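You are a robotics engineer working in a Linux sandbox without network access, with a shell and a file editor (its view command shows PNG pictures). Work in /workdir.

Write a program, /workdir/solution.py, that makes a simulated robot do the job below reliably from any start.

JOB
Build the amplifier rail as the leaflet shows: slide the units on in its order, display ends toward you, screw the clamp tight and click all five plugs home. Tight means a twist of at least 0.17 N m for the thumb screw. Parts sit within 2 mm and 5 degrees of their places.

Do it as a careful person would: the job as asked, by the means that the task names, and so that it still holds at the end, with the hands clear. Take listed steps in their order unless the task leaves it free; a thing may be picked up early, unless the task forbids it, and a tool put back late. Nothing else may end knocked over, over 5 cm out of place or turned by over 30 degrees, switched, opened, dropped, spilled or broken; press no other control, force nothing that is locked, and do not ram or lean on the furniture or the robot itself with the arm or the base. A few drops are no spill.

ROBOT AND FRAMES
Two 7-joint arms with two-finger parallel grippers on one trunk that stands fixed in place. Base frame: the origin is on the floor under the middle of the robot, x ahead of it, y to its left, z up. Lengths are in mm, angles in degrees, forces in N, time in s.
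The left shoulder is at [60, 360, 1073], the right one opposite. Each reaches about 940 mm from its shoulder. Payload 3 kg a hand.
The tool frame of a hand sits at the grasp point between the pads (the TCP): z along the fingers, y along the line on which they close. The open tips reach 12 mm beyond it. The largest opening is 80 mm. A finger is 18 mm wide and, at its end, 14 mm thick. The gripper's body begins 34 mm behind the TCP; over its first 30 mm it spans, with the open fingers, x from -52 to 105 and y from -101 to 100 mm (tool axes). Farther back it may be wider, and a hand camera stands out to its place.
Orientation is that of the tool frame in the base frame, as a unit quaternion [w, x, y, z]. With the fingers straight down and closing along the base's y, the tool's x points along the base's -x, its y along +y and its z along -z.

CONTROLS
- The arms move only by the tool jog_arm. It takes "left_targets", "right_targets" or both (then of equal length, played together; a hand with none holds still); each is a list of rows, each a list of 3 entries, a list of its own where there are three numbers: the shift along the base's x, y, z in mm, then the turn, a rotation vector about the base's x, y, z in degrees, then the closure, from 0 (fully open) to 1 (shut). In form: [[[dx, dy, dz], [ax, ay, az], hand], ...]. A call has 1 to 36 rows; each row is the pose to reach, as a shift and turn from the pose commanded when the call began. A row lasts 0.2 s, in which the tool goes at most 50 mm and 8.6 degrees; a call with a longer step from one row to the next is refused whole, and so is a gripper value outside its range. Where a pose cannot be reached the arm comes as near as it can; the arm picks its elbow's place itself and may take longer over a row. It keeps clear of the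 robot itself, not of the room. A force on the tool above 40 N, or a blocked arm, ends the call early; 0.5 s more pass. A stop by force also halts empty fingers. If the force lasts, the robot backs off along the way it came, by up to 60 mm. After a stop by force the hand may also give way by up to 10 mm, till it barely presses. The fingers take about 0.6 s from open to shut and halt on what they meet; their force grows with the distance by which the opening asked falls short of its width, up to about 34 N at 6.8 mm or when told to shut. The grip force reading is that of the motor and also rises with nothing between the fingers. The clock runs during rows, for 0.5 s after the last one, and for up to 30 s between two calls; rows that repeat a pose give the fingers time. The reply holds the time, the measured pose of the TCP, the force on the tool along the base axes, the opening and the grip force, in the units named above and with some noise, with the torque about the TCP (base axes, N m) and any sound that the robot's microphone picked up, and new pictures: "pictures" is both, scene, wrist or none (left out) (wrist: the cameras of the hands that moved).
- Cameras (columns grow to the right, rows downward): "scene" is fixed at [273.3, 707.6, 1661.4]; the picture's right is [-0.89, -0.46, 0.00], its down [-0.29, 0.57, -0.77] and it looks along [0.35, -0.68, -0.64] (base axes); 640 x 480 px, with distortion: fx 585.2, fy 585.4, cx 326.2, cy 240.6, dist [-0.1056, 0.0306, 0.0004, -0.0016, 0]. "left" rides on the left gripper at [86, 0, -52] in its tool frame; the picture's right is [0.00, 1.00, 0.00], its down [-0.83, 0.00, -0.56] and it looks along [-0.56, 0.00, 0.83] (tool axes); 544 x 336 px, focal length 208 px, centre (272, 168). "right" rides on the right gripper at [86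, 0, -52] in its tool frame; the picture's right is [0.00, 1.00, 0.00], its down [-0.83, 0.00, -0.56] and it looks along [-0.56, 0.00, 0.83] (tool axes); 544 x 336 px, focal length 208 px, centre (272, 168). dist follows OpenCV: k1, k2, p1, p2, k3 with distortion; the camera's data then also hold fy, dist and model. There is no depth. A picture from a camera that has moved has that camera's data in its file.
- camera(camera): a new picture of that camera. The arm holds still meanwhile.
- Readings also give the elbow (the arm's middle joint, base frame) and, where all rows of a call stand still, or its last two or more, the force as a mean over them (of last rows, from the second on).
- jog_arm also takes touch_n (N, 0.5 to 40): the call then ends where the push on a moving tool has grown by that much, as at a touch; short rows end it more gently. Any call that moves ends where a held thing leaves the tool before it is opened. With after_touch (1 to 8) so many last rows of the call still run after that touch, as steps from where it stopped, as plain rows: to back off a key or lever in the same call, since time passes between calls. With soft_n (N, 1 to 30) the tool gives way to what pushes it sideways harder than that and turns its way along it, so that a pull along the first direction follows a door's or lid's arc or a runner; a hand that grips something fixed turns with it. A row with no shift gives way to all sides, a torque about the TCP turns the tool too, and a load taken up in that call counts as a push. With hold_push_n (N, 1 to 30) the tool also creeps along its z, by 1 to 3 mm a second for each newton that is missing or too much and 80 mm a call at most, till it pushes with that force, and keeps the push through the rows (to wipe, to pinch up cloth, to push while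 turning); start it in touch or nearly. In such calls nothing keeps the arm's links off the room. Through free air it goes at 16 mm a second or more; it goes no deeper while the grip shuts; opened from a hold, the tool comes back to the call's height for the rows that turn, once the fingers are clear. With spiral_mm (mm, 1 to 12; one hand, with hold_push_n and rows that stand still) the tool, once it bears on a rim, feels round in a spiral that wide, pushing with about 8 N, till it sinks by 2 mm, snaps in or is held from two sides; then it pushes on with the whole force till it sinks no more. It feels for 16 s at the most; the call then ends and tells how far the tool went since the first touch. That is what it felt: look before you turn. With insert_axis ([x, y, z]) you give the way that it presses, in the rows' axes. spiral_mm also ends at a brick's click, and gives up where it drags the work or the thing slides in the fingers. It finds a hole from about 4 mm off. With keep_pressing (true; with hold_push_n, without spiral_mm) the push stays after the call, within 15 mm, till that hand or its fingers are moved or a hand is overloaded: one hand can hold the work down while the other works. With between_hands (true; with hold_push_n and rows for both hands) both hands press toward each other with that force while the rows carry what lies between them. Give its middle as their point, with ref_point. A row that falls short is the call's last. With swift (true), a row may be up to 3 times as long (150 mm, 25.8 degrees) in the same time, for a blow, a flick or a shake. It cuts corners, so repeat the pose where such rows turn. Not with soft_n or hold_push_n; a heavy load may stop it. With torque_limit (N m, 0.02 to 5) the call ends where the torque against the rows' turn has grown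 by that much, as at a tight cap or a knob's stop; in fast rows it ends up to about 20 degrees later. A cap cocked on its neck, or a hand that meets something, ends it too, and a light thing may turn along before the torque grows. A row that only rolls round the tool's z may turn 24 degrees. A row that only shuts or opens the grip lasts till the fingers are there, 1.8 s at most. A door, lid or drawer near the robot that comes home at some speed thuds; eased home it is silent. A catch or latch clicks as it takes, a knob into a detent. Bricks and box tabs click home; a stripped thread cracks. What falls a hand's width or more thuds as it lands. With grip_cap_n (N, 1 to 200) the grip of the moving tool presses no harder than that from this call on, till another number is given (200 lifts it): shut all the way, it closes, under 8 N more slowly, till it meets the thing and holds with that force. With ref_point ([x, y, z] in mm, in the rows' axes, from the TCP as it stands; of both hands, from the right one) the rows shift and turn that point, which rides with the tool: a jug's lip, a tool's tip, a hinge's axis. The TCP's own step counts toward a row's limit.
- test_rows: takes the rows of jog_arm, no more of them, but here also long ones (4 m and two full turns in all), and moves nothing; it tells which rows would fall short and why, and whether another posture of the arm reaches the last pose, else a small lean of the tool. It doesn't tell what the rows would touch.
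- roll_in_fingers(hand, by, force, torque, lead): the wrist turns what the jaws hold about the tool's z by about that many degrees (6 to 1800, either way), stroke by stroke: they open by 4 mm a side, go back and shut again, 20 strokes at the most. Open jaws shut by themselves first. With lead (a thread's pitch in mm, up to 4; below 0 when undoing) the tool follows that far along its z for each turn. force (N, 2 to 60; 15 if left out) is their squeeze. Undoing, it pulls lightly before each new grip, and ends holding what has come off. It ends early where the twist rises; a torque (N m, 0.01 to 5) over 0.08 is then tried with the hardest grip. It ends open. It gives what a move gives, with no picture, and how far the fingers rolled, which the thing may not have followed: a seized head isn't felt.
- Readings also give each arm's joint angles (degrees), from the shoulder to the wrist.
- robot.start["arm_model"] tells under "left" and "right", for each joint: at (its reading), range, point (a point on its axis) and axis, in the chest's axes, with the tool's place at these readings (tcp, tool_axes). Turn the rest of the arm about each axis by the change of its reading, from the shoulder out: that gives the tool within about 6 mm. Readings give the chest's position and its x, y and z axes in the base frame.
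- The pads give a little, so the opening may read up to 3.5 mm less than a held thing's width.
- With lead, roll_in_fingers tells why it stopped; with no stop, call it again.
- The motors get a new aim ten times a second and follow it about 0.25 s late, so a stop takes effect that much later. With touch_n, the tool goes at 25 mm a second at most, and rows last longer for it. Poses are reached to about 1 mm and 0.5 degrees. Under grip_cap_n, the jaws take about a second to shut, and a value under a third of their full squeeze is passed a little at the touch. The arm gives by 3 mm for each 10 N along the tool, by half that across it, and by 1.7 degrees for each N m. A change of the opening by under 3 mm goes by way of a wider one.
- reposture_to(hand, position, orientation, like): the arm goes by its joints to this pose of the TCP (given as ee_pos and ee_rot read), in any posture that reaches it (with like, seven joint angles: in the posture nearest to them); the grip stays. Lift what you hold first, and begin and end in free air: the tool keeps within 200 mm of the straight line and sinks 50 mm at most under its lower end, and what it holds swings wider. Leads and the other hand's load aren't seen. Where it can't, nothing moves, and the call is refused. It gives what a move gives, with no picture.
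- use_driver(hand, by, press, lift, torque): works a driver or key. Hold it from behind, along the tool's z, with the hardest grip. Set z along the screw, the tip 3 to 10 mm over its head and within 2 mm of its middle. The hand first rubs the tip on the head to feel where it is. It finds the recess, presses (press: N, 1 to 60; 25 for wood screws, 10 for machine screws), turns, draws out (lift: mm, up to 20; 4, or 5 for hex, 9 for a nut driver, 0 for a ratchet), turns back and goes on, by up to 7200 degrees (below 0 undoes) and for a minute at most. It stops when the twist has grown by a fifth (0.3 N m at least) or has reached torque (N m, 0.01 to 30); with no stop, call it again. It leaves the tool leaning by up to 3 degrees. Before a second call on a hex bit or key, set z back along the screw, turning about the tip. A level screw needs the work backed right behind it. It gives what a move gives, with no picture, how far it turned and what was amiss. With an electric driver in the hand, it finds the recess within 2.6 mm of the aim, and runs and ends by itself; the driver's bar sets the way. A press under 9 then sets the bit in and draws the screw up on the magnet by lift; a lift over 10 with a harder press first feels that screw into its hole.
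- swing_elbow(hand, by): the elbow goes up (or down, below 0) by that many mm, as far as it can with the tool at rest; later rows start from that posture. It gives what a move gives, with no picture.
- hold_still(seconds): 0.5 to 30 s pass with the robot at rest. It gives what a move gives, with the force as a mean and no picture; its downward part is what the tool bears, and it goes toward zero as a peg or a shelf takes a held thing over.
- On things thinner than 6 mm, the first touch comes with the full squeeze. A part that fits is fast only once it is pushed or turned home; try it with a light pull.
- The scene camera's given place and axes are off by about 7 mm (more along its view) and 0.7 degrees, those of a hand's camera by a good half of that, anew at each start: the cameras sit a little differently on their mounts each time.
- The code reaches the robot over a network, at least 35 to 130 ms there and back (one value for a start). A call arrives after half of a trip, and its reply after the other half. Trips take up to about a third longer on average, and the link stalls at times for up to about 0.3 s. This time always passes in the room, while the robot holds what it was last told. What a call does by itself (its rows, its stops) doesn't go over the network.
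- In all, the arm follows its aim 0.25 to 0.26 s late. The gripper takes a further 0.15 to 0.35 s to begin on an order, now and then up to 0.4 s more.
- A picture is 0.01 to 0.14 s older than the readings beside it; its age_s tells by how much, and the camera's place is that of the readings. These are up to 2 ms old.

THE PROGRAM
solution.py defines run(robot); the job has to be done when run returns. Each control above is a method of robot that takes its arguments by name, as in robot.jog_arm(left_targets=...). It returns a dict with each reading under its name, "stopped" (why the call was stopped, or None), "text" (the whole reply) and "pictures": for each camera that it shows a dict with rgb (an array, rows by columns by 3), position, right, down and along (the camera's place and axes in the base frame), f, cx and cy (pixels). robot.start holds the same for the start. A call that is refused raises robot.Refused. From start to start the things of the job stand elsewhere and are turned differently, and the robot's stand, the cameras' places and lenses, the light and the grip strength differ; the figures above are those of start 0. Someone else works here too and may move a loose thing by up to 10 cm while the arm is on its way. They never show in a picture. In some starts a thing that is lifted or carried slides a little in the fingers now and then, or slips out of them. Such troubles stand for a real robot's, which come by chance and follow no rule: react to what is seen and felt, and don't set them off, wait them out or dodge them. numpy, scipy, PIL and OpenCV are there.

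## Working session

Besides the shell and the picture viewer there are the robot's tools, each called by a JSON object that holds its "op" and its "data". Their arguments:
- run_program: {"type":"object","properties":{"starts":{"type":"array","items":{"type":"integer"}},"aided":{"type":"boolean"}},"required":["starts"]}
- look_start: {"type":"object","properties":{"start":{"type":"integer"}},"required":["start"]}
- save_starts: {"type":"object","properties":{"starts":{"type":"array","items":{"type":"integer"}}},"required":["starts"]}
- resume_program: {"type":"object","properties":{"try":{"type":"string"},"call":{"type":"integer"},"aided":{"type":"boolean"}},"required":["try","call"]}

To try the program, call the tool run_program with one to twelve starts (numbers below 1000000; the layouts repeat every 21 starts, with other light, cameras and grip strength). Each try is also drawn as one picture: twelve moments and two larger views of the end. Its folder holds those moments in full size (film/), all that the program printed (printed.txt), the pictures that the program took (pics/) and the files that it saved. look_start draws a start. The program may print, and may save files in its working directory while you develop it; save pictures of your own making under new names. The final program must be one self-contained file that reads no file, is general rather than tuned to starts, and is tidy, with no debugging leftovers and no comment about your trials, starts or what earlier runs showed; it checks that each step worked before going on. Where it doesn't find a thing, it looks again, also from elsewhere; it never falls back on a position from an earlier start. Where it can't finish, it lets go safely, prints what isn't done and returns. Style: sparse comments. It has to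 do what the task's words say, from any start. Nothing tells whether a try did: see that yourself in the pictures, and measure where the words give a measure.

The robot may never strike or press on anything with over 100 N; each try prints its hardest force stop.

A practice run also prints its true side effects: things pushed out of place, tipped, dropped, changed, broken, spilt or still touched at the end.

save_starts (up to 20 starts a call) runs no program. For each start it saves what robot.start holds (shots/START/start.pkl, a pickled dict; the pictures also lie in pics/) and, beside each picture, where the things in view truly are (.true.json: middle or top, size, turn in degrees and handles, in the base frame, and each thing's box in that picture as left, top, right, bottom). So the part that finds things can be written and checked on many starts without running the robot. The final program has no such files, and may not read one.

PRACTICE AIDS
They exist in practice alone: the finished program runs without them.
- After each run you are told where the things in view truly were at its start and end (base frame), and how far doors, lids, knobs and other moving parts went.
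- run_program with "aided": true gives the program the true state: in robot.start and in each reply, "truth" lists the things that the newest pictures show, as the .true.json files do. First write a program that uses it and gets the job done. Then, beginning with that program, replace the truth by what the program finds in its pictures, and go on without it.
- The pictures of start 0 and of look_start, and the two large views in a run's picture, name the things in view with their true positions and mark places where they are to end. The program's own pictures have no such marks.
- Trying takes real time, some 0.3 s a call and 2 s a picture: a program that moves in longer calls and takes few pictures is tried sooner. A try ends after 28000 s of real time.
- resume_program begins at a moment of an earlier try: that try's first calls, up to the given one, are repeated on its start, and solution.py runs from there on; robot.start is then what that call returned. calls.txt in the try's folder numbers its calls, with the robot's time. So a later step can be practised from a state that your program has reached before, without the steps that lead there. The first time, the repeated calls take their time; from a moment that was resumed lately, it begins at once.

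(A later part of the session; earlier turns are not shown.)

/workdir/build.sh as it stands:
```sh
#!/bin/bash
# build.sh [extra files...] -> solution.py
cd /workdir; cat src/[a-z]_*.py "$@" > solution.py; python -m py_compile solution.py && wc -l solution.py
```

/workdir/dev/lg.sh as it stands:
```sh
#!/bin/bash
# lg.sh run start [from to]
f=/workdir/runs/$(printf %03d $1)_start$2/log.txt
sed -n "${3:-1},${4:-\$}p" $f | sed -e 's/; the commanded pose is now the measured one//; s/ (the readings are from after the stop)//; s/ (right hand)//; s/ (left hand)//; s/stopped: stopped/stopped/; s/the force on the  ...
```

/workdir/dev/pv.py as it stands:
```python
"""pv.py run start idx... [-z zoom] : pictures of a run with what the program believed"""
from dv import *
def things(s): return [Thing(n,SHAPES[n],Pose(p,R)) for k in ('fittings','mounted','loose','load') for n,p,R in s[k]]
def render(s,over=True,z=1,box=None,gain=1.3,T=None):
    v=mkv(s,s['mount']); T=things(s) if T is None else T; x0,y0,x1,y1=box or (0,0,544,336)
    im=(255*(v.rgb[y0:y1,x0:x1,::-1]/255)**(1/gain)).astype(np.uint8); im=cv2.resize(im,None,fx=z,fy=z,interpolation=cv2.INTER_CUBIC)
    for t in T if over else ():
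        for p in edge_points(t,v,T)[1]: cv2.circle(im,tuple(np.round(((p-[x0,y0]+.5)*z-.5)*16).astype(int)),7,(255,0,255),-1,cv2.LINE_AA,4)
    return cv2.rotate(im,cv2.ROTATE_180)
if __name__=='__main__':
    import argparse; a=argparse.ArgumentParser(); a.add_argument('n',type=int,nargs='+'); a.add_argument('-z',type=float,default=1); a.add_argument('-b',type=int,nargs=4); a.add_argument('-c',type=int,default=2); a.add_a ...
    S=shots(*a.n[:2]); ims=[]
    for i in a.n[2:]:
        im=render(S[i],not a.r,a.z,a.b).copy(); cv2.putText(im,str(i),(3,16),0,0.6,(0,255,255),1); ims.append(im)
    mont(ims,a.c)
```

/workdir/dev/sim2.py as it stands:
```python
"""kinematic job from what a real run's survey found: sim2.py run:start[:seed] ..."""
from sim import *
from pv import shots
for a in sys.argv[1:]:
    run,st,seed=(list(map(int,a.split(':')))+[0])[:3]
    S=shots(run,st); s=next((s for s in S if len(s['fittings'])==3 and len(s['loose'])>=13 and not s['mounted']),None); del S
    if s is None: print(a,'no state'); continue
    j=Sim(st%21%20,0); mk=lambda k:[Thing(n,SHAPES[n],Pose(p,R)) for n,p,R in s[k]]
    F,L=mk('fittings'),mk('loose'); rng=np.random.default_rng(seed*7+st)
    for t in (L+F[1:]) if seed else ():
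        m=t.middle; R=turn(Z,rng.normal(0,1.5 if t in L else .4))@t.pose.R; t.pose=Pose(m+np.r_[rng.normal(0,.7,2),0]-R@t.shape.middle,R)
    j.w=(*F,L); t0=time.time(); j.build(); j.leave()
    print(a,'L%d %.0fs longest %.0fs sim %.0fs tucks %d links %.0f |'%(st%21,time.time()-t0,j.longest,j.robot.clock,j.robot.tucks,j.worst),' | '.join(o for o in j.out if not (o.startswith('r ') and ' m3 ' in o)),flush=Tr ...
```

```bash
cat /tmp/bash_jobs.1000/c5a327e519b4/stdout; cat /tmp/bash_jobs.1000/c5a327e519b4/stderr | tail; wc -l /workdir/solution.py
```

```text
44 /tmp/all.txt
30:20 L20 44s longest 6s sim 547s tucks 2 links 18 5 shifts l scr[-121, 54, 9]/0 m1.5 lean0 ROUGH->scr[-105, -150, 9]/0
30:34 L13 43s longest 2s sim 631s tucks 4 links 14 8 shifts 
30:38 L17 36s longest 2s sim 522s tucks 3 links 20 5 shifts 
30:74 L11 53s longest 10s sim 557s tucks 2 links 16 5 shifts r whi[-94, -24, 12]/0 m1.5 lean15 ROUGH->whi[330, 60, 12]/0
31:84 L0 48s longest 4s sim 691s tucks 3 links 14 10 shifts r end[354, 183, 18]/0 m1.5 lean45 ROUGH->end[405, 45, 18]/0
31:86 L2 47s longest 8s sim 606s tucks 2 links 17 7 shifts r whi[-3, 85, 12]/0 m1.5 lean30 ROUGH->whi[435, 30, 12]/0 | r scr[-73, -117, 10]/6 m1.5 lean0 ROUGH->scr[-45, -150, 9]/0
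31:88 L4 35s longest 1s sim 540s tucks 2 links 15 5 shifts 
31:90 L6 44s longest 3s sim 553s tucks 3 links 16 5 shifts r scr[124, 35, 15]/0 m1.5 lean15->scr[-75, -150, 9]/0
31:92 L8 50s longest 5s sim 514s tucks 3 links 15 4 shifts r end[356, 167, 18]/0 m1.5 lean45 ROUGH->end[360, 0, 18]/0
31:94 L10 38s longest 2s sim 525s tucks 2 links 36 5 shifts 
32:1003 L16 34s longest 4s sim 579s tucks 1 links 34 7 shifts l whi[-119, 139, 5]/90 m0.5 lean30 ROUGH->whi[-120, -120, 5]/90
32:1010 L2 62s longest 9s sim 608s tucks 5 links 18 7 shifts r whi[-3, 85, 12]/0 m1.5 lean30 ROUGH->whi[435, 30, 12]/0 | r scr[-73, -116, 10]/4 m1.5 lean15 ROUGH->scr[-45, -150, 9]/0
32:1019 L11 40s longest 8s sim 535s tucks 2 links 23 4 shifts r whi[-94, -25, 12]/0 m1.5 lean15 ROUGH->whi[-75, -75, 12]/0
32:1020 L12 31s longest 1s sim 545s tucks 2 links 21 5 shifts 
32:1023 L15 39s longest 2s sim 555s tucks 1 links 31 6 shifts 
32:1027 L19 40s longest 4s sim 568s tucks 0 links 35 6 shifts r scr[-59, 66, 9]/0 m1.5 lean0 ROUGH->scr[-120, -150, 9]/0
33:2016 L0 37s longest 3s sim 650s tucks 4 links 14 9 shifts r end[354, 183, 18]/0 m1.5 lean35 ROUGH->end[405, 45, 18]/0
33:2021 L5 36s longest 2s sim 555s tucks 2 links 15 5 shifts 
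33:2025 L9 40s longest 3s sim 569s tucks 1 links 19 6 shifts r whi[-45, 14, 5]/90 m1.5 lean0->whi[360, -135, 5]/90
33:2029 L13 45s longest 2s sim 655s tucks 3 links 17 9 shifts 
33:2032 L16 44s longest 5s sim 580s tucks 1 links 43 7 shifts l whi[-119, 139, 5]/90 m0.5 lean30 ROUGH->whi[-120, -120, 5]/90
33:2035 L19 39s longest 3s sim 564s tucks 0 links 35 6 shifts r scr[-59, 65, 9]/0 m1.5 lean0 ROUGH->scr[-120, -150, 9]/0
30:33 L12 38s longest 2s sim 536s tucks 3 links 12 5 shifts 
30:36 L15 40s longest 3s sim 565s tucks 1 links 22 6 shifts 
30:40 L19 44s longest 3s sim 566s tucks 0 links 28 6 shifts r scr[-59, 66, 9]/0 m1.5 lean0 ROUGH->scr[-120, -150, 9]/0
30:79 L16 46s longest 5s sim 588s tucks 1 links 34 7 shifts l whi[-119, 139, 5]/90 m0.5 lean30 ROUGH->whi[-120, -120, 5]/90
31:85 L1 30s longest 1s sim 509s tucks 3 links 21 4 shifts 
31:87 L3 34s longest 2s sim 503s tucks 1 links 17 4 shifts r scr[-48, 65, 9]/0 m1.5 lean15->scr[-195, -150, 9]/0
31:89 L5 34s longest 2s sim 557s tucks 3 links 34 5 shifts 
31:91 L7 44s longest 2s sim 614s tucks 2 links 16 8 shifts 
31:93 L9 48s longest 3s sim 568s tucks 1 links 19 6 shifts r whi[-45, 14, 5]/90 m1.5 lean0->whi[360, -135, 5]/90
31:98 L14 48s longest 7s sim 569s tucks 3 links 14 6 shifts r scr[137, -33, 15]/0 m1.5 lean0->scr[90, -150, 9]/0
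32:1005 L18 39s longest 3s sim 593s tucks 2 links 13 7 shifts l scr[-172, 82, 9]/0 m1.5 lean30 ROUGH->scr[135, -150, 9]/0
32:1013 L5 32s longest 2s sim 562s tucks 6 links 18 5 shifts 
32:102 L18 39s longest 4s sim 614s tucks 3 links 24 7 shifts l scr[-172, 82, 9]/0 m1.5 lean30 ROUGH->scr[-180, -150, 9]/0
32:1021 L13 37s longest 2s sim 633s tucks 3 links 18 8 shifts 
32:1025 L17 25s longest 1s sim 528s tucks 3 links 16 5 shifts 
32:1028 L20 40s longest 5s sim 538s tucks 2 links 30 5 shifts r scr[-121, 54, 9]/0 m1.5 lean15 ROUGH->scr[450, 105, 9]/0
33:2018 L2 44s longest 8s sim 598s tucks 2 links 18 7 shifts r whi[-3, 85, 12]/0 m1.5 lean30 ROUGH->whi[435, 30, 12]/0 | r scr[-73, -116, 10]/5 m1.5 lean0 ROUGH->scr[-45, -150, 9]/0
33:2024 L8 41s longest 4s sim 513s tucks 3 links 15 4 shifts r end[356, 167, 18]/0 m1.5 lean45 ROUGH->end[360, 0, 18]/0
33:2027 L11 45s longest 10s sim 545s tucks 1 links 17 5 shifts r whi[-93, -24, 12]/0 m1.5 lean15 ROUGH->whi[330, 60, 12]/0
33:2030 L14 36s longest 3s sim 563s tucks 3 links 15 6 shifts r scr[137, -33, 15]/0 m1.5 lean15->scr[90, -150, 9]/0
33:2034 L18 45s longest 3s sim 597s tucks 2 links 16 7 shifts l scr[-172, 81, 9]/0 m1.5 lean30 ROUGH->scr[135, -150, 9]/0
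33:2036 L20 46s longest 5s sim 548s tucks 2 links 22 5 shifts l scr[-121, 53, 9]/0 m1.5 lean0 ROUGH->scr[-105, -150, 9]/0
2134 /workdir/solution.py
```

```bash
cd /workdir; cp -r src /tmp/src_ctx10b; ./build.sh dev/hook.py
```

```text
2134 solution.py
```

{"op": "run_program", "data": {"starts": [3026,3025,3027,3028,3030,3031,3034,3036,3039,3041,3042,3037]}}

```text
start 3026: the program ran to its end; ended at 1230 s after 574 calls; force stops 0; side effects: none; picture: runs/036_start3026/film.png
truly, at the start (base frame, mm): gateway unit middle [835.0, -383.0, 758.0], turned 87.0 degrees; rail amplifier middle [674.0, -266.0, 759.0], turned 113.0 degrees; rail amplifier middle [651.0, -74.0, 759.0], turned 97.0 degrees; rail amplifier middle [682.0, -152.0, 759.0], turned 116.0 degrees; rail amplifier middle [685.0, -376.0, 759.0], turned -106.0 degrees; end unit middle [838.0, -228.0, 758.0], turned 12.0 degrees; end clamp middle [725.0, -530.0, 750.0], turned 0.0 degrees; terminal plug middle [764.0, 218.0, 752.0], turned 26.0 degrees; amplifier plug middle [852.0, 74.0, 752.0], turned -14.0 degrees; amplifier plug middle [663.0, -21.0, 752.0], turned 89.0 degrees; amplifier plug middle [860.0, -35.0, 752.0], turned -88.0 degrees; amplifier plug middle [745.0, -174.0, 758.0], turned -71.0 degrees; thumb screw middle [658.0, 35.0, 751.0], turned -115.0 degrees; plug board middle [715.0, 104.0, 753.0], turned -100.0 degrees
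truly, at the end (base frame, mm): gateway unit middle [775.0, -50.0, 773.0], turned -90.0 degrees; rail amplifier middle [775.0, -69.0, 774.0], turned -90.0 degrees; rail amplifier middle [775.0, -81.0, 774.0], turned -90.0 degrees; rail amplifier middle [775.0, -93.0, 774.0], turned -90.0 degrees; rail amplifier middle [775.0, -105.0, 774.0], turned -90.0 degrees; end unit middle [775.0, -117.0, 773.0], turned -90.0 degrees; end clamp middle [775.0, -132.0, 765.0], turned -90.0 degrees; terminal plug middle [798.0, -50.0, 795.0], turned -90.0 degrees; amplifier plug middle [798.0, -105.0, 795.0], turned 91.0 degrees; amplifier plug middle [798.0, -93.0, 795.0], turned 90.0 degrees; amplifier plug middle [797.0, -68.0, 795.0], turned 90.0 degrees; amplifier plug middle [798.0, -81.0, 795.0], turned -90.0 degrees; thumb screw middle [775.0, -131.0, 782.0], turned 34.0 degrees; blue work shorts middle [723.0, 665.0, 743.0]
Trying again: the screw is not where it was
The rail is built.
sim 1230 s, real 1847 s, cpu 169 s, 85 pics

start 3025: the program ran to its end; ended at 1040 s after 485 calls; force stops 0; side effects: none; picture: runs/036_start3025/film.png
truly, at the start (base frame, mm): gateway unit middle [569.0, -199.0, 758.0], turned 172.0 degrees; rail amplifier middle [687.0, -368.0, 759.0], turned 121.0 degrees; rail amplifier middle [705.0, -299.0, 759.0], turned 66.0 degrees; rail amplifier middle [657.0, -219.0, 759.0], turned 46.0 degrees; rail amplifier middle [636.0, -125.0, 759.0], turned -149.0 degrees; end unit middle [696.0, -449.0, 758.0], turned 166.0 degrees; end clamp middle [821.0, -500.0, 750.0], turned -17.0 degrees; terminal plug middle [818.0, 31.0, 752.0], turned -88.0 degrees; amplifier plug middle [582.0, -95.0, 752.0], turned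 -150.0 degrees; amplifier plug middle [762.0, -127.0, 758.0], turned -150.0 degrees; amplifier plug middle [806.0, -114.0, 752.0], turned 81.0 degrees; amplifier plug middle [674.0, 200.0, 752.0], turned 8.0 degrees; thumb screw middle [587.0, 162.0, 748.0], turned -74.0 degrees; plug board middle [715.0, 102.0, 753.0], turned -90.0 degrees
truly, at the end (base frame, mm): gateway unit middle [725.0, -50.0, 773.0], turned -90.0 degrees; rail amplifier middle [725.0, -68.0, 774.0], turned -90.0 degrees; rail amplifier middle [725.0, -80.0, 774.0], turned -90.0 degrees; rail amplifier middle [725.0, -92.0, 774.0], turned -90.0 degrees; rail amplifier middle [725.0, -104.0, 774.0], turned -90.0 degrees; end unit middle [725.0, -116.0, 773.0], turned -90.0 degrees; end clamp middle [725.0, -131.0, 765.0], turned 90.0 degrees; terminal plug middle [749.0, -50.0, 795.0], turned -91.0 degrees; amplifier plug middle [748.0, -104.0, 795.0], turned -90.0 degrees; amplifier plug middle [749.0, -92.0, 795.0], turned 90.0 degrees; amplifier plug middle [748.0, -80.0, 795.0], turned 90.0 degrees; amplifier plug middle [749.0, -68.0, 795.0], turned 90.0 degrees; thumb screw middle [725.0, -131.0, 782.0], turned -43.0 degrees
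The rail is built.
sim 1040 s, real 1574 s, cpu 135 s, 71 pics

start 3027: the program ran to its end; ended at 1309 s after 616 calls; force stops 0; side effects: none; picture: runs/036_start3027/film.png
truly, at the start (base frame, mm): gateway unit middle [826.0, -518.0, 758.0], turned -6.0 degrees; rail amplifier middle [630.0, -412.0, 759.0], turned -140.0 degrees; rail amplifier middle [642.0, -323.0, 759.0], turned -178.0 degrees; rail amplifier middle [750.0, -460.0, 759.0], turned 111.0 degrees; rail amplifier middle [639.0, -201.0, 759.0], turned 101.0 degrees; end unit middle [794.0, -232.0, 758.0], turned -179.0 degrees; end clamp middle [579.0, -313.0, 750.0], turned 168.0 degrees; terminal plug middle [678.0, 162.0, 752.0], turned -177.0 degrees; amplifier plug middle [794.0, -156.0, 752.0], turned 0.0 degrees; amplifier plug middle [577.0, -85.0, 752.0], turned -143.0 degrees; amplifier plug middle [807.0, 72.0, 752.0], turned -90.0 degrees; amplifier plug middle [688.0, -114.0, 758.0], turned -109.0 degrees; thumb screw middle [790.0, -39.0, 748.0], turned -72.0 degrees
truly, at the end (base frame, mm): gateway unit middle [725.0, -100.0, 773.0], turned -90.0 degrees; rail amplifier middle [725.0, -119.0, 774.0], turned -90.0 degrees; rail amplifier middle [725.0, -131.0, 774.0], turned -90.0 degrees; rail amplifier middle [725.0, -143.0, 774.0], turned -90.0 degrees; rail amplifier middle [725.0, -155.0, 774.0], turned -90.0 degrees; end unit middle [725.0, -167.0, 773.0], turned -90.0 degrees; end clamp middle [725.0, -181.0, 765.0], turned -90.0 degrees; terminal plug middle [748.0, -100.0, 795.0], turned 90.0 degrees; amplifier plug middle [749.0, -154.0, 795.0], turned 91.0 degrees; amplifier plug middle [748.0, -142.0, 795.0], turned -90.0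 degrees; amplifier plug middle [748.0, -118.0, 795.0], turned 91.0 degrees; amplifier plug middle [748.0, -130.0, 795.0], turned -90.0 degrees; thumb screw middle [725.0, -181.0, 782.0], turned 90.0 degrees; amplifier rail leaflet middle [941.0, -160.0, 873.0], turned -88.0 degrees
Trying again: the gateway has slid in the fingers
Trying again: stopped in row 4 (right hand): the force on the tool changed by as much as was asked
Trying again: the teal amplifier may lie the other way round
Trying again: the teal amplifier is not where it was
The rail is built.
sim 1309 s, real 1967 s, cpu 183 s, 93 pics

start 3028: the program ran to its end; ended at 1107 s after 529 calls; force stops 0; side effects: none; picture: runs/036_start3028/film.png
truly, at the start (base frame, mm): gateway unit middle [636.0, -104.0, 758.0], turned 37.0 degrees; rail amplifier middle [682.0, -286.0, 759.0], turned 6.0 degrees; rail amplifier middle [788.0, -338.0, 759.0], turned -72.0 degrees; rail amplifier middle [645.0, -529.0, 759.0], turned 171.0 degrees; rail amplifier middle [717.0, -433.0, 759.0], turned -89.0 degrees; end unit middle [746.0, -276.0, 758.0], turned 129.0 degrees; end clamp middle [606.0, -429.0, 750.0], turned 154.0 degrees; terminal plug middle [679.0, 113.0, 752.0], turned 119.0 degrees; amplifier plug middle [716.0, -132.0, 752.0], turned 103.0 degrees; amplifier plug middle [664.0, -184.0, 752.0], turned -140.0 degrees; amplifier plug middle [652.0, -11.0, 752.0], turned 103.0 degrees; amplifier plug middle [806.0, 18.0, 752.0], turned 33.0 degrees; thumb screw middle [624.0, 54.0, 748.0], turned 147.0 degrees; plug board middle [765.0, 102.0, 753.0], turned -90.0 degrees; amplifier rail leaflet middle [956.0, -179.0, 873.0], turned -95.0 degrees
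truly, at the end (base frame, mm): gateway unit middle [775.0, -50.0, 773.0], turned -90.0 degrees; rail amplifier middle [775.0, -68.0, 774.0], turned -90.0 degrees; rail amplifier middle [775.0, -80.0, 774.0], turned -90.0 degrees; rail amplifier middle [775.0, -92.0, 774.0], turned -90.0 degrees; rail amplifier middle [775.0, -104.0, 774.0], turned -90.0 degrees; end unit middle [775.0, -116.0, 773.0], turned -90.0 degrees; end clamp middle [775.0, -131.0, 765.0], turned -90.0 degrees; terminal plug middle [799.0, -50.0, 795.0], turned -90.0 degrees; amplifier plug middle [798.0, -68.0, 795.0], turned 90.0 degrees; amplifier plug middle [798.0, -104.0, 795.0], turned -89.0 degrees; amplifier plug middle [798.0, -92.0, 795.0], turned -90.0 degrees; amplifier plug middle [799.0, -80.0, 795.0], turned 89.0 degrees; thumb screw middle [775.0, -131.0, 782.0], turned -6.0 degrees; blue work shorts middle [723.0, 665.0, 743.0]; amplifier rail leaflet middle [956.0, -179.0, 873.0], turned -95.0 degrees
Trying again: the screw is not where it was
Trying again: the green plug may lie the other way round
The rail is built.
sim 1107 s, real 1719 s, cpu 162 s, 80 pics

start 3030: the program ran to its end; ended at 1769 s after 858 calls; force stops 0; side effects: none; picture: runs/036_start3030/film.png
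truly, at the start (base frame, mm): gateway unit middle [629.0, -264.0, 758.0], turned 18.0 degrees; rail amplifier middle [745.0, -258.0, 759.0], turned -11.0 degrees; rail amplifier middle [611.0, -52.0, 759.0], turned 165.0 degrees; rail amplifier middle [771.0, -423.0, 759.0], turned -62.0 degrees; rail amplifier middle [581.0, -468.0, 759.0], turned 100.0 degrees; end unit middle [758.0, -333.0, 758.0], turned 110.0 degrees; end clamp middle [562.0, -391.0, 750.0], turned 96.0 degrees; terminal plug middle [606.0, 117.0, 752.0], turned 178.0 degrees; amplifier plug middle [643.0, -169.0, 745.0], turned 3.0 degrees; amplifier plug middle [624.0, 180.0, 752.0], turned 160.0 degrees; amplifier plug middle [816.0, 44.0, 752.0], turned -47.0 degrees; amplifier plug middle [743.0, 188.0, 752.0], turned 66.0 degrees; thumb screw middle [760.0, -162.0, 755.0], turned 147.0 degrees; plug board middle [715.0, 102.0, 753.0], turned -90.0 degrees
truly, at the end (base frame, mm): gateway unit middle [725.0, -50.0, 773.0], turned -90.0 degrees; rail amplifier middle [725.0, -68.0, 774.0], turned -90.0 degrees; rail amplifier middle [725.0, -80.0, 774.0], turned -90.0 degrees; rail amplifier middle [725.0, -92.0, 774.0], turned -90.0 degrees; rail amplifier middle [725.0, -104.0, 774.0], turned -90.0 degrees; end unit middle [725.0, -116.0, 773.0], turned -90.0 degrees; end clamp middle [725.0, -131.0, 765.0], turned -90.0 degrees; terminal plug middle [748.0, -50.0, 795.0], turned -90.0 degrees; amplifier plug middle [748.0, -92.0, 795.0], turned 90.0 degrees; amplifier plug middle [748.0, -80.0, 795.0], turned -90.0 degrees; amplifier plug middle [748.0, -104.0, 795.0], turned -91.0 degrees; amplifier plug middle [749.0, -68.0, 795.0], turned 90.0 degrees; thumb screw middle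 [725.0, -131.0, 782.0], turned 116.0 degrees; blue work shorts middle [673.0, 665.0, 743.0]; amplifier rail leaflet middle [955.0, -146.0, 873.0], turned -91.0 degrees
Trying again: stopped in row 12 (right hand): the held thing left the tool
Trying again: stopped in row 21 (right hand): the held thing left the tool
Trying again: the white plug is not where it was
Trying again: the white plug is not where it was
Trying again: the white plug is not where it was
Trying again: the white plug is not where it was
Trying again: the white plug is not where it was
Trying again: the white plug is not where it was
Trying again: the white plug may lie the other way round
Trying again: stopped in row 1 (left hand): the held thing left the tool
Trying again: no free way for the arm
Trying again: no free way for the arm
The rail is built.
sim 1769 s, real 2334 s, cpu 264 s, 151 pics

start 3031: the program ran to its end; ended at 1189 s after 575 calls; force stops 0; side effects: none; picture: runs/036_start3031/film.png
truly, at the start (base frame, mm): gateway unit middle [785.0, -287.0, 758.0], turned 124.0 degrees; rail amplifier middle [560.0, -146.0, 759.0], turned -51.0 degrees; rail amplifier middle [819.0, -521.0, 759.0], turned 130.0 degrees; rail amplifier middle [719.0, -350.0, 759.0], turned -169.0 degrees; rail amplifier middle [581.0, -372.0, 759.0], turned 69.0 degrees; end unit middle [658.0, -203.0, 758.0], turned 175.0 degrees; end clamp middle [801.0, -193.0, 750.0], turned 49.0 degrees; terminal plug middle [583.0, 31.0, 752.0], turned -16.0 degrees; amplifier plug middle [694.0, -81.0, 758.0], turned -67.0 degrees; amplifier plug middle [637.0, 26.0, 745.0], turned -91.0 degrees; amplifier plug middle [797.0, -68.0, 752.0], turned 14.0 degrees; amplifier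 plug middle [655.0, -70.0, 752.0], turned 23.0 degrees; thumb screw middle [580.0, 69.0, 748.0], turned -78.0 degrees; plug board middle [735.0, 71.0, 753.0], turned -106.0 degrees
truly, at the end (base frame, mm): gateway unit middle [725.0, -50.0, 773.0], turned -90.0 degrees; rail amplifier middle [725.0, -69.0, 774.0], turned -90.0 degrees; rail amplifier middle [725.0, -81.0, 774.0], turned -90.0 degrees; rail amplifier middle [725.0, -93.0, 774.0], turned -90.0 degrees; rail amplifier middle [725.0, -105.0, 774.0], turned -90.0 degrees; end unit middle [725.0, -117.0, 773.0], turned -90.0 degrees; end clamp middle [725.0, -132.0, 765.0], turned -90.0 degrees; terminal plug middle [749.0, -50.0, 795.0], turned -89.0 degrees; amplifier plug middle [749.0, -81.0, 795.0], turned 90.0 degrees; amplifier plug middle [749.0, -93.0, 795.0], turned -90.0 degrees; amplifier plug middle [749.0, -68.0, 795.0], turned 90.0 degrees; amplifier plug middle [748.0, -105.0, 795.0], turned -90.0 degrees; thumb screw middle [725.0, -131.0, 782.0], turned -43.0 degrees; blue work shorts middle [673.0, 665.0, 743.0]; amplifier rail leaflet middle [949.0, -171.0, 873.0], turned -92.0 degrees
Trying again: the green plug has turned in the fingers
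Trying again: the screw is not where it was
The rail is built.
sim 1189 s, real 1779 s, cpu 157 s, 85 pics

start 3034: the program ran to its end; ended at 1282 s after 624 calls; force stops 0; side effects: none; picture: runs/036_start3034/film.png
truly, at the start (base frame, mm): gateway unit middle [641.0, -171.0, 758.0], turned 26.0 degrees; rail amplifier middle [665.0, -344.0, 759.0], turned 46.0 degrees; rail amplifier middle [765.0, -302.0, 759.0], turned -113.0 degrees; rail amplifier middle [788.0, -185.0, 759.0], turned 13.0 degrees; rail amplifier middle [569.0, -420.0, 759.0], turned 169.0 degrees; end unit middle [675.0, -497.0, 758.0], turned 46.0 degrees; end clamp middle [622.0, -417.0, 750.0], turned 33.0 degrees; terminal plug middle [591.0, -75.0, 752.0], turned 77.0 degrees; amplifier plug middle [725.0, -131.0, 762.0], turned -69.0 degrees; amplifier plug middle [646.0, 1.0, 752.0], turned 101.0 degrees; amplifier plug middle [605.0, -22.0, 752.0], turned -167.0 degrees; amplifier plug middle [802.0, -103.0, 752.0], turned 155.0 degrees; thumb screw middle [565.0, 18.0, 748.0], turned 56.0 degrees; plug board middle [715.0, 52.0, 753.0], turned -90.0 degrees
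truly, at the end (base frame, mm): gateway unit middle [725.0, -100.0, 773.0], turned -90.0 degrees; rail amplifier middle [725.0, -118.0, 774.0], turned -90.0 degrees; rail amplifier middle [725.0, -130.0, 774.0], turned -90.0 degrees; rail amplifier middle [725.0, -142.0, 774.0], turned -90.0 degrees; rail amplifier middle [725.0, -154.0, 774.0], turned -90.0 degrees; end unit middle [725.0, -166.0, 773.0], turned -90.0 degrees; end clamp middle [725.0, -181.0, 765.0], turned 90.0 degrees; terminal plug middle [748.0, -100.0, 795.0], turned 89.0 degrees; amplifier plug middle [749.0, -142.0, 795.0], turned 90.0 degrees; amplifier plug middle [749.0, -118.0, 795.0], turned -90.0 degrees; amplifier plug middle [748.0, -154.0, 795.0], turned -90.0 degrees; amplifier plug middle [748.0, -130.0, 795.0], turned -90.0 degrees; thumb screw middle [725.0, -181.0, 782.0], turned -75.0 degrees; blue work shorts middle [673.0, 615.0, 743.0]; amplifier rail leaflet middle [964.0, -187.0, 873.0], turned -92.0 degrees
Trying again: stopped in row 18 (right hand): the held thing left the tool
Trying again: stopped in row 16 (right hand): the held thing left the tool
Trying again: the white plug may lie the other way round
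Trying again: the white plug may lie the other way round
The rail is built.
sim 1282 s, real 1983 s, cpu 177 s, 105 pics

start 3036: the program ran to its end; ended at 1064 s after 511 calls; force stops 0; side effects: none; picture: runs/036_start3036/film.png
truly, at the start (base frame, mm): gateway unit middle [577.0, -93.0, 758.0], turned 3.0 degrees; rail amplifier middle [699.0, -413.0, 759.0], turned 85.0 degrees; rail amplifier middle [868.0, -442.0, 759.0], turned -3.0 degrees; rail amplifier middle [722.0, -543.0, 759.0], turned -77.0 degrees; rail amplifier middle [633.0, -301.0, 759.0], turned 58.0 degrees; end unit middle [609.0, -522.0, 758.0], turned 84.0 degrees; end clamp middle [613.0, -173.0, 750.0], turned -121.0 degrees; terminal plug middle [814.0, -54.0, 752.0], turned -48.0 degrees; amplifier plug middle [752.0, 149.0, 752.0], turned 113.0 degrees; amplifier plug middle [560.0, -234.0, 752.0], turned -12.0 degrees; amplifier plug middle [623.0, -239.0, 752.0], turned 48.0 degrees; amplifier plug middle [632.0, 25.0, 752.0], turned 88.0 degrees; thumb screw middle [626.0, 195.0, 748.0], turned -84.0 degrees; plug board middle [715.0, 52.0, 753.0], turned -90.0 degrees
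truly, at the end (base frame, mm): gateway unit middle [725.0, -101.0, 773.0], turned -90.0 degrees; rail amplifier middle [725.0, -119.0, 774.0], turned -90.0 degrees; rail amplifier middle [725.0, -131.0, 774.0], turned -90.0 degrees; rail amplifier middle [725.0, -143.0, 774.0], turned -90.0 degrees; rail amplifier middle [725.0, -155.0, 774.0], turned -90.0 degrees; end unit middle [725.0, -167.0, 773.0], turned -90.0 degrees; end clamp middle [725.0, -182.0, 765.0], turned -90.0 degrees; terminal plug middle [748.0, -100.0, 795.0], turned -89.0 degrees; amplifier plug middle [748.0, -118.0, 795.0], turned -90.0 degrees; amplifier plug middle [748.0, -142.0, 795.0], turned 91.0 degrees; amplifier plug middle [748.0, -154.0, 795.0], turned 90.0 degrees; amplifier plug middle [748.0, -130.0, 795.0], turned -89.0 degrees; thumb screw middle [725.0, -181.0, 782.0], turned 109.0 degrees; blue work shorts middle [673.0, 615.0, 743.0]; amplifier rail leaflet middle [970.0, -162.0, 873.0], turned -92.0 degrees
Trying again: the green plug may lie the other way round
The rail is built.
sim 1064 s, real 1679 s, cpu 129 s, 76 pics

start 3039: the program ran to its end; ended at 1268 s after 598 calls; force stops 0; side effects: none; picture: runs/036_start3039/film.png
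truly, at the start (base frame, mm): gateway unit middle [718.0, -486.0, 758.0], turned 103.0 degrees; rail amplifier middle [601.0, -310.0, 759.0], turned 91.0 degrees; rail amplifier middle [642.0, -193.0, 759.0], turned 9.0 degrees; rail amplifier middle [622.0, -265.0, 759.0], turned -66.0 degrees; rail amplifier middle [616.0, -90.0, 759.0], turned 10.0 degrees; end unit middle [643.0, -372.0, 758.0], turned -116.0 degrees; end clamp middle [802.0, -291.0, 750.0], turned 28.0 degrees; terminal plug middle [806.0, 150.0, 752.0], turned 155.0 degrees; amplifier plug middle [812.0, -66.0, 752.0], turned 20.0 degrees; amplifier plug middle [603.0, -189.0, 752.0], turned -80.0 degrees; amplifier plug middle [579.0, -140.0, 752.0], turned -136.0 degrees; amplifier plug middle [792.0, -73.0, 745.0], turned -13.0 degrees; thumb screw middle [623.0, -9.0, 748.0], turned -80.0 degrees; plug board middle [715.0, 52.0, 753.0], turned -90.0 degrees; amplifier rail leaflet middle [951.0, -90.0, 873.0], turned -86.0 degrees
truly, at the end (base frame, mm): gateway unit middle [725.0, -100.0, 773.0], turned -90.0 degrees; rail amplifier middle [725.0, -118.0, 774.0], turned -90.0 degrees; rail amplifier middle [725.0, -131.0, 774.0], turned -90.0 degrees; rail amplifier middle [725.0, -143.0, 774.0], turned -90.0 degrees; rail amplifier middle [725.0, -155.0, 774.0], turned -90.0 degrees; end unit middle [725.0, -167.0, 773.0], turned -90.0 degrees; end clamp middle [725.0, -182.0, 765.0], turned -90.0 degrees; terminal plug middle [748.0, -100.0, 795.0], turned 90.0 degrees; amplifier plug middle [748.0, -155.0, 795.0], turned 91.0 degrees; amplifier plug middle [747.0, -119.0, 795.0], turned -89.0 degrees; amplifier plug middle [747.0, -143.0, 795.0], turned -90.0 degrees; amplifier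 plug middle [747.0, -130.0, 795.0], turned 91.0 degrees; thumb screw middle [725.0, -181.0, 782.0], turned 111.0 degrees; blue work shorts middle [673.0, 615.0, 743.0]
Trying again: stopped in row 13 (right hand): the held thing left the tool
Trying again: stopped in row 8 (right hand): the held thing left the tool
The rail is built.
sim 1268 s, real 1922 s, cpu 192 s, 86 pics

start 3041: the program ran to its end; ended at 1083 s after 534 calls; force stops 0; side effects: none; picture: runs/036_start3041/film.png
truly, at the start (base frame, mm): gateway unit middle [815.0, -389.0, 758.0], turned -140.0 degrees; rail amplifier middle [704.0, -73.0, 759.0], turned -30.0 degrees; rail amplifier middle [733.0, -413.0, 759.0], turned -31.0 degrees; rail amplifier middle [723.0, -235.0, 759.0], turned -79.0 degrees; rail amplifier middle [614.0, -300.0, 759.0], turned -104.0 degrees; end unit middle [734.0, -501.0, 758.0], turned -65.0 degrees; end clamp middle [645.0, -106.0, 750.0], turned 180.0 degrees; terminal plug middle [833.0, 4.0, 752.0], turned 130.0 degrees; amplifier plug middle [659.0, 179.0, 752.0], turned 89.0 degrees; amplifier plug middle [777.0, 185.0, 752.0], turned 76.0 degrees; amplifier plug middle [854.0, 73.0, 752.0], turned -138.0 degrees; amplifier plug middle [629.0, 50.0, 752.0], turned 140.0 degrees; thumb screw middle [631.0, 127.0, 749.0], turned 55.0 degrees; plug board middle [765.0, 102.0, 753.0], turned -90.0 degrees
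truly, at the end (base frame, mm): gateway unit middle [775.0, -50.0, 773.0], turned -90.0 degrees; rail amplifier middle [775.0, -68.0, 774.0], turned -90.0 degrees; rail amplifier middle [775.0, -80.0, 774.0], turned -90.0 degrees; rail amplifier middle [775.0, -92.0, 774.0], turned -90.0 degrees; rail amplifier middle [775.0, -105.0, 774.0], turned -90.0 degrees; end unit middle [775.0, -117.0, 773.0], turned -90.0 degrees; end clamp middle [775.0, -132.0, 765.0], turned -90.0 degrees; terminal plug middle [798.0, -50.0, 795.0], turned -90.0 degrees; amplifier plug middle [799.0, -69.0, 795.0], turned 89.0 degrees; amplifier plug middle [799.0, -81.0, 795.0], turned -91.0 degrees; amplifier plug middle [799.0, -105.0, 795.0], turned -91.0 degrees; amplifier plug middle [799.0, -93.0, 795.0], turned -90.0 degrees; thumb screw middle [775.0, -131.0, 782.0], turned 60.0 degrees; blue work shorts middle [723.0, 665.0, 743.0]; amplifier rail leaflet middle [1006.0, -170.0, 873.0], turned -83.0 degrees
Trying again: the green plug may lie the other way round
Trying again: the screw is not where it was
The rail is built.
sim 1083 s, real 1641 s, cpu 137 s, 81 pics

start 3042: the program ran to its end; ended at 1423 s after 670 calls; force stops 0; side effects: none; picture: runs/036_start3042/film.png
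truly, at the start (base frame, mm): gateway unit middle [715.0, -371.0, 758.0], turned 98.0 degrees; rail amplifier middle [842.0, -132.0, 759.0], turned 7.0 degrees; rail amplifier middle [639.0, -202.0, 759.0], turned -162.0 degrees; rail amplifier middle [701.0, -533.0, 759.0], turned -117.0 degrees; rail amplifier middle [652.0, -277.0, 759.0], turned -98.0 degrees; end unit middle [848.0, -388.0, 758.0], turned -93.0 degrees; end clamp middle [648.0, -460.0, 750.0], turned -79.0 degrees; terminal plug middle [687.0, -39.0, 752.0], turned 139.0 degrees; amplifier plug middle [867.0, 15.0, 752.0], turned 160.0 degrees; amplifier plug middle [755.0, -31.0, 745.0], turned 58.0 degrees; amplifier plug middle [689.0, -190.0, 752.0], turned -57.0 degrees; amplifier plug middle [671.0, 12.0, 752.0], turned 75.0 degrees; thumb screw middle [857.0, 85.0, 748.0], turned -26.0 degrees; door middle [-1.0, -616.0, 999.0], turned to 0.0 degrees (shut 0.0, open 100.0)
truly, at the end (base frame, mm): gateway unit middle [775.0, -100.0, 773.0], turned -90.0 degrees; rail amplifier middle [775.0, -118.0, 774.0], turned -90.0 degrees; rail amplifier middle [775.0, -130.0, 774.0], turned -90.0 degrees; rail amplifier middle [775.0, -142.0, 774.0], turned -90.0 degrees; rail amplifier middle [775.0, -154.0, 774.0], turned -90.0 degrees; end unit middle [775.0, -166.0, 773.0], turned -90.0 degrees; end clamp middle [775.0, -181.0, 765.0], turned 90.0 degrees; terminal plug middle [798.0, -100.0, 795.0], turned -90.0 degrees; amplifier plug middle [799.0, -154.0, 795.0], turned -90.0 degrees; amplifier plug middle [798.0, -130.0, 795.0], turned 89.0 degrees; amplifier plug middle [799.0, -118.0, 795.0], turned 90.0 degrees; amplifier plug middle [799.0, -142.0, 795.0], turned 90.0 degrees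; thumb screw middle [775.0, -181.0, 782.0], turned -30.0 degrees; amplifier rail leaflet middle [995.0, -128.0, 873.0], turned -89.0 degrees
truly, parts that move: door turns from 0 (shut) to 100 (open) degrees: 0 at the start, 0 to 0 on the way, 0 at the end
Trying again: the blue amplifier sticks on the rail
Trying again: the blue amplifier may lie the other way round
Trying again: the white plug is not where it was
The rail is built.
sim 1423 s, real 1966 s, cpu 165 s, 93 pics

start 3037: the program ran to its end; ended at 1633 s after 769 calls; force stops 0; side effects: none; picture: runs/036_start3037/film.png
truly, at the start (base frame, mm): gateway unit middle [584.0, -341.0, 758.0], turned 116.0 degrees; rail amplifier middle [612.0, -630.0, 759.0], turned -166.0 degrees; rail amplifier middle [838.0, -532.0, 759.0], turned 154.0 degrees; rail amplifier middle [617.0, -436.0, 759.0], turned 176.0 degrees; rail amplifier middle [799.0, -231.0, 759.0], turned -18.0 degrees; end unit middle [615.0, -259.0, 758.0], turned -99.0 degrees; end clamp middle [700.0, -505.0, 750.0], turned -65.0 degrees; terminal plug middle [571.0, -136.0, 752.0], turned -66.0 degrees; amplifier plug middle [605.0, -220.0, 752.0], turned 24.0 degrees; amplifier plug middle [758.0, -191.0, 758.0], turned -166.0 degrees; amplifier plug middle [736.0, -362.0, 745.0], turned 168.0 degrees; amplifier plug middle [692.0, -277.0, 758.0], turned 48.0 degrees; thumb screw middle [815.0, 71.0, 748.0], turned -151.0 degrees; plug board middle [715.0, 2.0, 753.0], turned -90.0 degrees
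truly, at the end (base frame, mm): gateway unit middle [725.0, -150.0, 773.0], turned -90.0 degrees; rail amplifier middle [725.0, -168.0, 774.0], turned -90.0 degrees; rail amplifier middle [725.0, -180.0, 774.0], turned -90.0 degrees; rail amplifier middle [725.0, -193.0, 774.0], turned -90.0 degrees; rail amplifier middle [725.0, -205.0, 774.0], turned -90.0 degrees; end unit middle [725.0, -217.0, 773.0], turned -90.0 degrees; end clamp middle [725.0, -232.0, 765.0], turned 90.0 degrees; terminal plug middle [748.0, -150.0, 795.0], turned 89.0 degrees; amplifier plug middle [748.0, -180.0, 795.0], turned -91.0 degrees; amplifier plug middle [749.0, -168.0, 795.0], turned -90.0 degrees; amplifier plug middle [748.0, -205.0, 795.0], turned -89.0 degrees; amplifier plug middle [749.0, -192.0, 795.0], turned 90.0 degrees; thumb screw middle [725.0, -231.0, 782.0], turned 102.0 degrees; amplifier rail leaflet middle [953.0, -246.0, 873.0], turned -94.0 degrees
Trying again: stopped in row 1 (right hand): the held thing left the tool
Trying again: stopped in row 23 (right hand): the held thing left the tool
Trying again: stopped in row 9 (right hand): the held thing left the tool
Trying again: the red amplifier is not where it was
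Trying again: stopped in row 13 (right hand): the held thing left the tool
The rail is built.
sim 1633 s, real 2193 s, cpu 239 s, 123 pics
```

```bash
cd /workdir/dev; W=180 ./lg.sh 36 3030 | grep -v "^ *[a-z ]*@.*q[0-9./]*$" | grep -v "pic [0-9]*$\|views_of\|= \[view\|take_stock\|^ \[\|= None $" | awk '!(/!!/ && $0==p){print} {p=$0}' > /tmp/l.txt; n=$(grep -n -m1 "white plug is not where" /tmp/l.txt | cut -d: -f1); sed -n "$((n-14)),$((n+95))p" /tmp/l.txt | cut -c1-170
```

```text
 893 over_hole white plug in the teal amplifier 180
 895 = view white plug@[65.8 22.9 76.] yaw90 tilt2 q0.00/0.63 grip[5.3 -0.1 23.4] z[-0.01 -0. -1.] w18 w 17.3 0s
 895 = None [724.65 -37.52 740.] -89.94 0s
 903 = None load [65.8 22.4 53.5] 1s
 907 > r [61. 23.2 72.5] load [66.3 23.1 49.1] F [0.6 -0.7 1.6] w 17.3 elbow 252.7 | stopped in row 11: touch
 912 > r [61.1 24.5 66.1] load [66.4 24.4 42.7] F [-2.7 -2.6 14.4] w 17.3 elbow 253.9 | heard: snap
 916 confirm white plug in the teal amplifier
 916 = None [724.67 -37.19 740.] -89.93 0s
 916 seen_in white plug in the teal amplifier [view]
 916 = white plug@[66.7 23.3 55.3] yaw-90 tilt1 q0.59/0.55 0s
 916 = 0.0 1s
 916 plug_in white plug in the yellow amplifier
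 916 hover right white plug@[-138.8 -9.1 38.] yaw60 tilt0 q0.00/0.00 grip[5. 0. 24.7] z[0.17 0. -0.98] w18 3
 920 seen white plug@[-139.5 -9.3 38.] yaw76 tilt0 q0.06/0.24
 920 !! the white plug is not where it was
 920 recover the white plug is not where it was
 white plug@[-155.3 -0.8 32.5] yaw60 tilt91 q0.59/0.65 missing [] mounts [4.41 3.95 5.34 0.05 -0.22 -0.35] [0.3 1.12 -1.65 0.08 -0.29 -0.15] 7s
 936 plug_in white plug in the yellow amplifier
 936 plan_shift white plug@[-155.3 -0.8 32.5] yaw60 tilt91 q0.59/0.65 3
 936 = [left, grip[-11. 0. 19.7] z[0.71 0. -0.7] w18, pose[-139.1 -10. 26.]] 0s
 936 hover left white plug@[-155.3 -0.8 32.5] yaw60 tilt91 q0.59/0.65 grip[-11. 0. 19.7] z[0.71 0. -0.7] w18 3
 954 seen white plug@[-155.2 -0.8 32.8] yaw60 tilt90 q0.57/0.71
 954 = [white plug@[-155.2 -0.8 32.8] yaw60 tilt90 q0.57/0.71, view] 1s
 954 grasp left white plug@[-155.2 -0.8 32.8] yaw60 tilt90 q0.59/0.65 grip[-11. 0. 19.7] z[0.71 0. -0.7] w18
 962 = None w 16.9 F [0. -0.4 0.2] 0s
 964 put_down left pose[-139.1 -10. 26.]
 970 = view white plug@[-137.8 -12.4 65.4] yaw-80 tilt15 q0.59/0.72 grip[-10.7 0.5 22.3] z[0.51 0. -0.86] w18 w 16.9 1s
 975 > l [-150.5 -10.4 49.1] load [-139.8 -9.1 26.8] F [0. 0.1 0.1] w 16.9 elbow -404.7 | stopped in row 8: touch
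 979 hover right white plug@[-139.8 -9.1 38.] yaw-80 tilt0 q0.00/0.00 grip[-5. 0. 24.7] z[-0.17 0. -0.98] w18 3
 988 seen white plug@[-139.6 -8.5 38.] yaw-80 tilt0 q0.05/0.07
 988 !! the white plug is not where it was
 988 recover the white plug is not where it was
 white plug@[-118.7 -5.5 32.8] yaw-82 tilt88 q0.60/0.66 missing [] mounts [4.41 3.95 5.34 0.05 -0.22 -0.35] [0.3 1.12 -1.65 0.08 -0.29 -0.15] 3s
 1006 plug_in white plug in the yellow amplifier
 1006 plan_shift white plug@[-118.7 -5.5 32.8] yaw-82 tilt88 q0.60/0.66 3
 1006 = [right, grip[-10.7 0. 16.4] z[1. -0. -0.04] w18, pose[-71.8 -147.9 5.]] 0s
 1006 hover right white plug@[-118.7 -5.5 32.8] yaw-82 tilt88 q0.60/0.66 grip[-10.7 0. 16.4] z[1. -0. -0.04] w18 3
 1019 seen white plug@[-117.5 -5.7 32.6] yaw-81 tilt90 q0.47/0.75
 1019 = [white plug@[-117.5 -5.7 32.6] yaw-81 tilt90 q0.47/0.75, view] 1s
 1019 grasp right white plug@[-117.5 -5.7 32.6] yaw-81 tilt90 q0.60/0.66 grip[-10.7 0. 16.4] z[1. -0. -0.04] w18
 1028 = None w 17.1 F [0.6 0.4 0.] 0s
 1029 put_down right pose[-71.8 -147.9 5.]
 1033 = view white plug@[-62.9 -150.7 31.6] yaw-100 tilt91 q0.60/0.39 grip[-11.2 0.5 17.1] z[1. 0. -0.03] w18 w 17.1 0s
 1038 > r [-53.8 -149.8 16.8] load [-70.7 -147.3 5.6] F [-0.3 -0.5 0.8] w 17.1 elbow 204.7 | stopped in row 7: touch
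 1041 plan_shift white plug@[-58.9 -149.4 5.] yaw-100 tilt90 q0.00/0.00 3
 1041 = [left, grip[-11.1 0. 19.8] z[0.71 -0. -0.71] w18, pose[-139.3 -9.3 26.]] 0s
 1041 hover left white plug@[-58.9 -149.4 5.] yaw-100 tilt90 q0.00/0.00 grip[-11.1 0. 19.8] z[0.71 -0. -0.71] w18 3
 1052 seen white plug@[-59.6 -149.3 5.] yaw-99 tilt90 q0.83/0.86
 1052 = [white plug@[-59.6 -149.3 5.] yaw-99 tilt90 q0.83/0.86, view] 1s
 1052 grasp left white plug@[-59.6 -149.3 5.] yaw-99 tilt90 q0.00/0.00 grip[-11.1 0. 19.8] z[0.71 -0. -0.71] w18
 1059 = None w 17.3 F [0.4 0.3 -0.1] 0s
 1060 put_down left pose[-139.3 -9.3 26.]
 1065 = view white plug@[-136.4 -8.8 67.8] yaw-80 tilt14 q0.00/0.70 grip[-10.7 0.5 22.5] z[0.51 0. -0.86] w18 w 17.3 1s
 1070 > l [-150.4 -11. 49.1] load [-139.7 -9.7 26.6] F [-0.6 0.3 0.] w 17.3 elbow -482.4 | stopped in row 6: touch
 1074 hover right white plug@[-139.7 -9.7 38.] yaw-80 tilt0 q0.00/0.00 grip[-5. 0. 24.7] z[-0.17 0. -0.98] w18 3
 1078 reposture [-18, 17, 0]
 1079 = None elbow [-452.8 -501.7 612.5] [-18. 17. -0. 107. 0. 56. -19.] 0s
 1086 seen white plug@[-137.5 -8.9 38.] yaw-79 tilt0 q0.08/0.14
 1086 !! the white plug is not where it was
 1086 recover the white plug is not where it was
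 white plug@[-120.3 -5.7 31.] yaw-79 tilt90 q0.58/0.58 missing [] mounts [4.41 3.95 5.34 0.05 -0.22 -0.35] [0.3 1.12 -1.65 0.08 -0.29 -0.15] 6s
 1104 plug_in white plug in the yellow amplifier
 1104 plan_shift white plug@[-120.3 -5.7 31.] yaw-79 tilt90 q0.58/0.58 3
 1104 = [right, grip[-11.1 0. 19.8] z[0.71 -0. -0.71] w18, pose[-139.2 -9.2 26.]] 0s
 1104 hover right white plug@[-120.3 -5.7 31.] yaw-79 tilt90 q0.58/0.58 grip[-11.1 0. 19.8] z[0.71 -0. -0.71] w18 3
 1120 seen white plug@[-120.8 -5.9 31.] yaw-80 tilt90 q0.53/0.65
 1120 = [white plug@[-120.8 -5.9 31.] yaw-80 tilt90 q0.53/0.65, view] 0s
 1120 grasp right white plug@[-120.8 -5.9 31.] yaw-80 tilt90 q0.58/0.58 grip[-11.1 0. 19.8] z[0.71 -0. -0.71] w18
 1129 = None w 17.4 F [0.2 -0.2 0.3] 0s
 1130 put_down right pose[-139.2 -9.2 26.]
 1137 = view white plug@[-137.7 -9.7 66.6] yaw60 tilt15 q0.58/0.84 grip[-8.8 0. 22.2] z[0.51 -0. -0.86] w18 w 17.4 0s
 1142 > r [-132.1 -13.6 48.6] load [-139.6 -9.2 26.4] F [0.1 0.2 -0.6] w 17.4 elbow 190.5 | stopped in row 8: touch
 1146 hover right white plug@[-139.6 -9.2 38.] yaw60 tilt0 q0.00/0.00 grip[5. 0. 24.7] z[0.17 0. -0.98] w18 3
 1149 seen white plug@[-138.7 -9.1 38.] yaw55 tilt0 q0.09/0.21
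 1149 !! the white plug is not where it was
 1149 recover the white plug is not where it was
 white plug@[-159.5 0. 33.1] yaw54 tilt97 q0.64/0.65 missing [] mounts [4.41 3.95 5.34 0.05 -0.22 -0.35] [0.3 1.12 -1.65 0.08 -0.29 -0.15] 3s
 1190 reposture [22.53 21.33 -32.86 116.62 16.06 46.01 -18.15]
 1192 = None elbow [295.6 -483.4 601.3] [21. 21. -31. 116. 15. 46. -18.] 0s
 white plug@[-159.5 0. 33.1] yaw54 tilt97 q0.64/0.65 missing [] mounts [4.41 3.95 5.34 0.05 -0.22 -0.35] [0.3 1.12 -1.65 0.08 -0.29 -0.15] 1s
 1221 plug_in white plug in the yellow amplifier
 1221 plan_shift white plug@[-159.5 0. 33.1] yaw54 tilt97 q0.64/0.65 3
 1221 = [left, grip[-10.6 -0. 22.5] z[0.73 0. -0.68] w18, pose[-139.2 -9.2 26.]] 0s
 1221 hover left white plug@[-159.5 0. 33.1] yaw54 tilt97 q0.64/0.65 grip[-10.6 -0. 22.5] z[0.73 0. -0.68] w18 3
 1227 seen white plug@[-159.4 0.5 33.6] yaw55 tilt96 q0.54/0.77
 1227 = [white plug@[-159.4 0.5 33.6] yaw55 tilt96 q0.54/0.77, view] 0s
 1227 grasp left white plug@[-159.4 0.5 33.6] yaw55 tilt96 q0.64/0.65 grip[-10.6 -0. 22.5] z[0.73 0. -0.68] w18
 1235 = None w 17.2 F [-0.2 -0.1 -0.5] 0s
 1236 put_down left pose[-139.2 -9.2 26.]
 1242 = view white plug@[-133.3 -7.6 67.8] yaw-80 tilt15 q0.64/0.73 grip[-13.5 0.5 25.5] z[0.54 0. -0.84] w18 w 17.2 1s
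 1247 > l [-153.2 -11.2 52.] load [-139.8 -9.3 26.5] F [0. -0.3 0.3] w 17.2 elbow -479.5 | stopped in row 7: touch
 1251 hover right white plug@[-139.8 -9.3 38.] yaw-80 tilt0 q0.00/0.00 grip[-5. 0. 24.7] z[-0.17 0. -0.98] w18 3
 1260 seen white plug@[-138.2 -9.8 38.] yaw-83 tilt0 q0.08/0.13
 1260 !! the white plug is not where it was
 1260 recover the white plug is not where it was
 white plug@[-121. -6.7 32.3] yaw-81 tilt89 q0.62/0.73 missing [] mounts [4.41 3.95 5.34 0.05 -0.22 -0.35] [0.3 1.12 -1.65 0.08 -0.29 -0.15] 3s
 1275 plug_in white plug in the yellow amplifier
 1275 plan_shift white plug@[-121. -6.7 32.3] yaw-81 tilt89 q0.62/0.73 3
 1275 = [left, grip[-11.2 0. 16.1] z[1. -0. -0.01] w18, pose[-70.4 -156. 5.]] 0s
 1275 hover left white plug@[-121. -6.7 32.3] yaw-81 tilt89 q0.62/0.73 grip[-11.2 0. 16.1] z[1. -0. -0.01] w18 3
 1284 seen white plug@[-121.5 -7.6 32.6] yaw-82 tilt89 q0.58/0.81
 1284 = [white plug@[-121.5 -7.6 32.6] yaw-82 tilt89 q0.58/0.81, view] 0s
 1284 grasp left white plug@[-121.5 -7.6 32.6] yaw-82 tilt89 q0.62/0.73 grip[-11.2 0. 16.1] z[1. -0. -0.01] w18
 1291 = None w 16.5 F [-0.8 -0.7 0.1] 0s
 1292 put_down left pose[-70.4 -156. 5.]
 1296 = view white plug@[-60.7 -151.2 32.3] yaw-60 tilt92 q0.62/0.43 grip[-11.4 0.3 16.2] z[1. 0. 0.03] w18 w 16.5 1s
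 1301 > l [-55.8 -146.7 17.2] load [-69.6 -155. 5.7] F [-0.7 -0.6 1.8] w 16.5 elbow -358.6 | stopped in row 7: touch
 1305 plan_shift white plug@[-59.2 -149. 5.] yaw-60 tilt90 q0.00/0.00 3
 1305 = [right, grip[-11.1 0. 23.5] z[0.71 0. -0.71] w18, pose[-138.9 -9.7 26.]] 0s
 1305 hover right white plug@[-59.2 -149. 5.] yaw-60 tilt90 q0.00/0.00 grip[-11.1 0. 23.5] z[0.71 0. -0.71] w18 3
```

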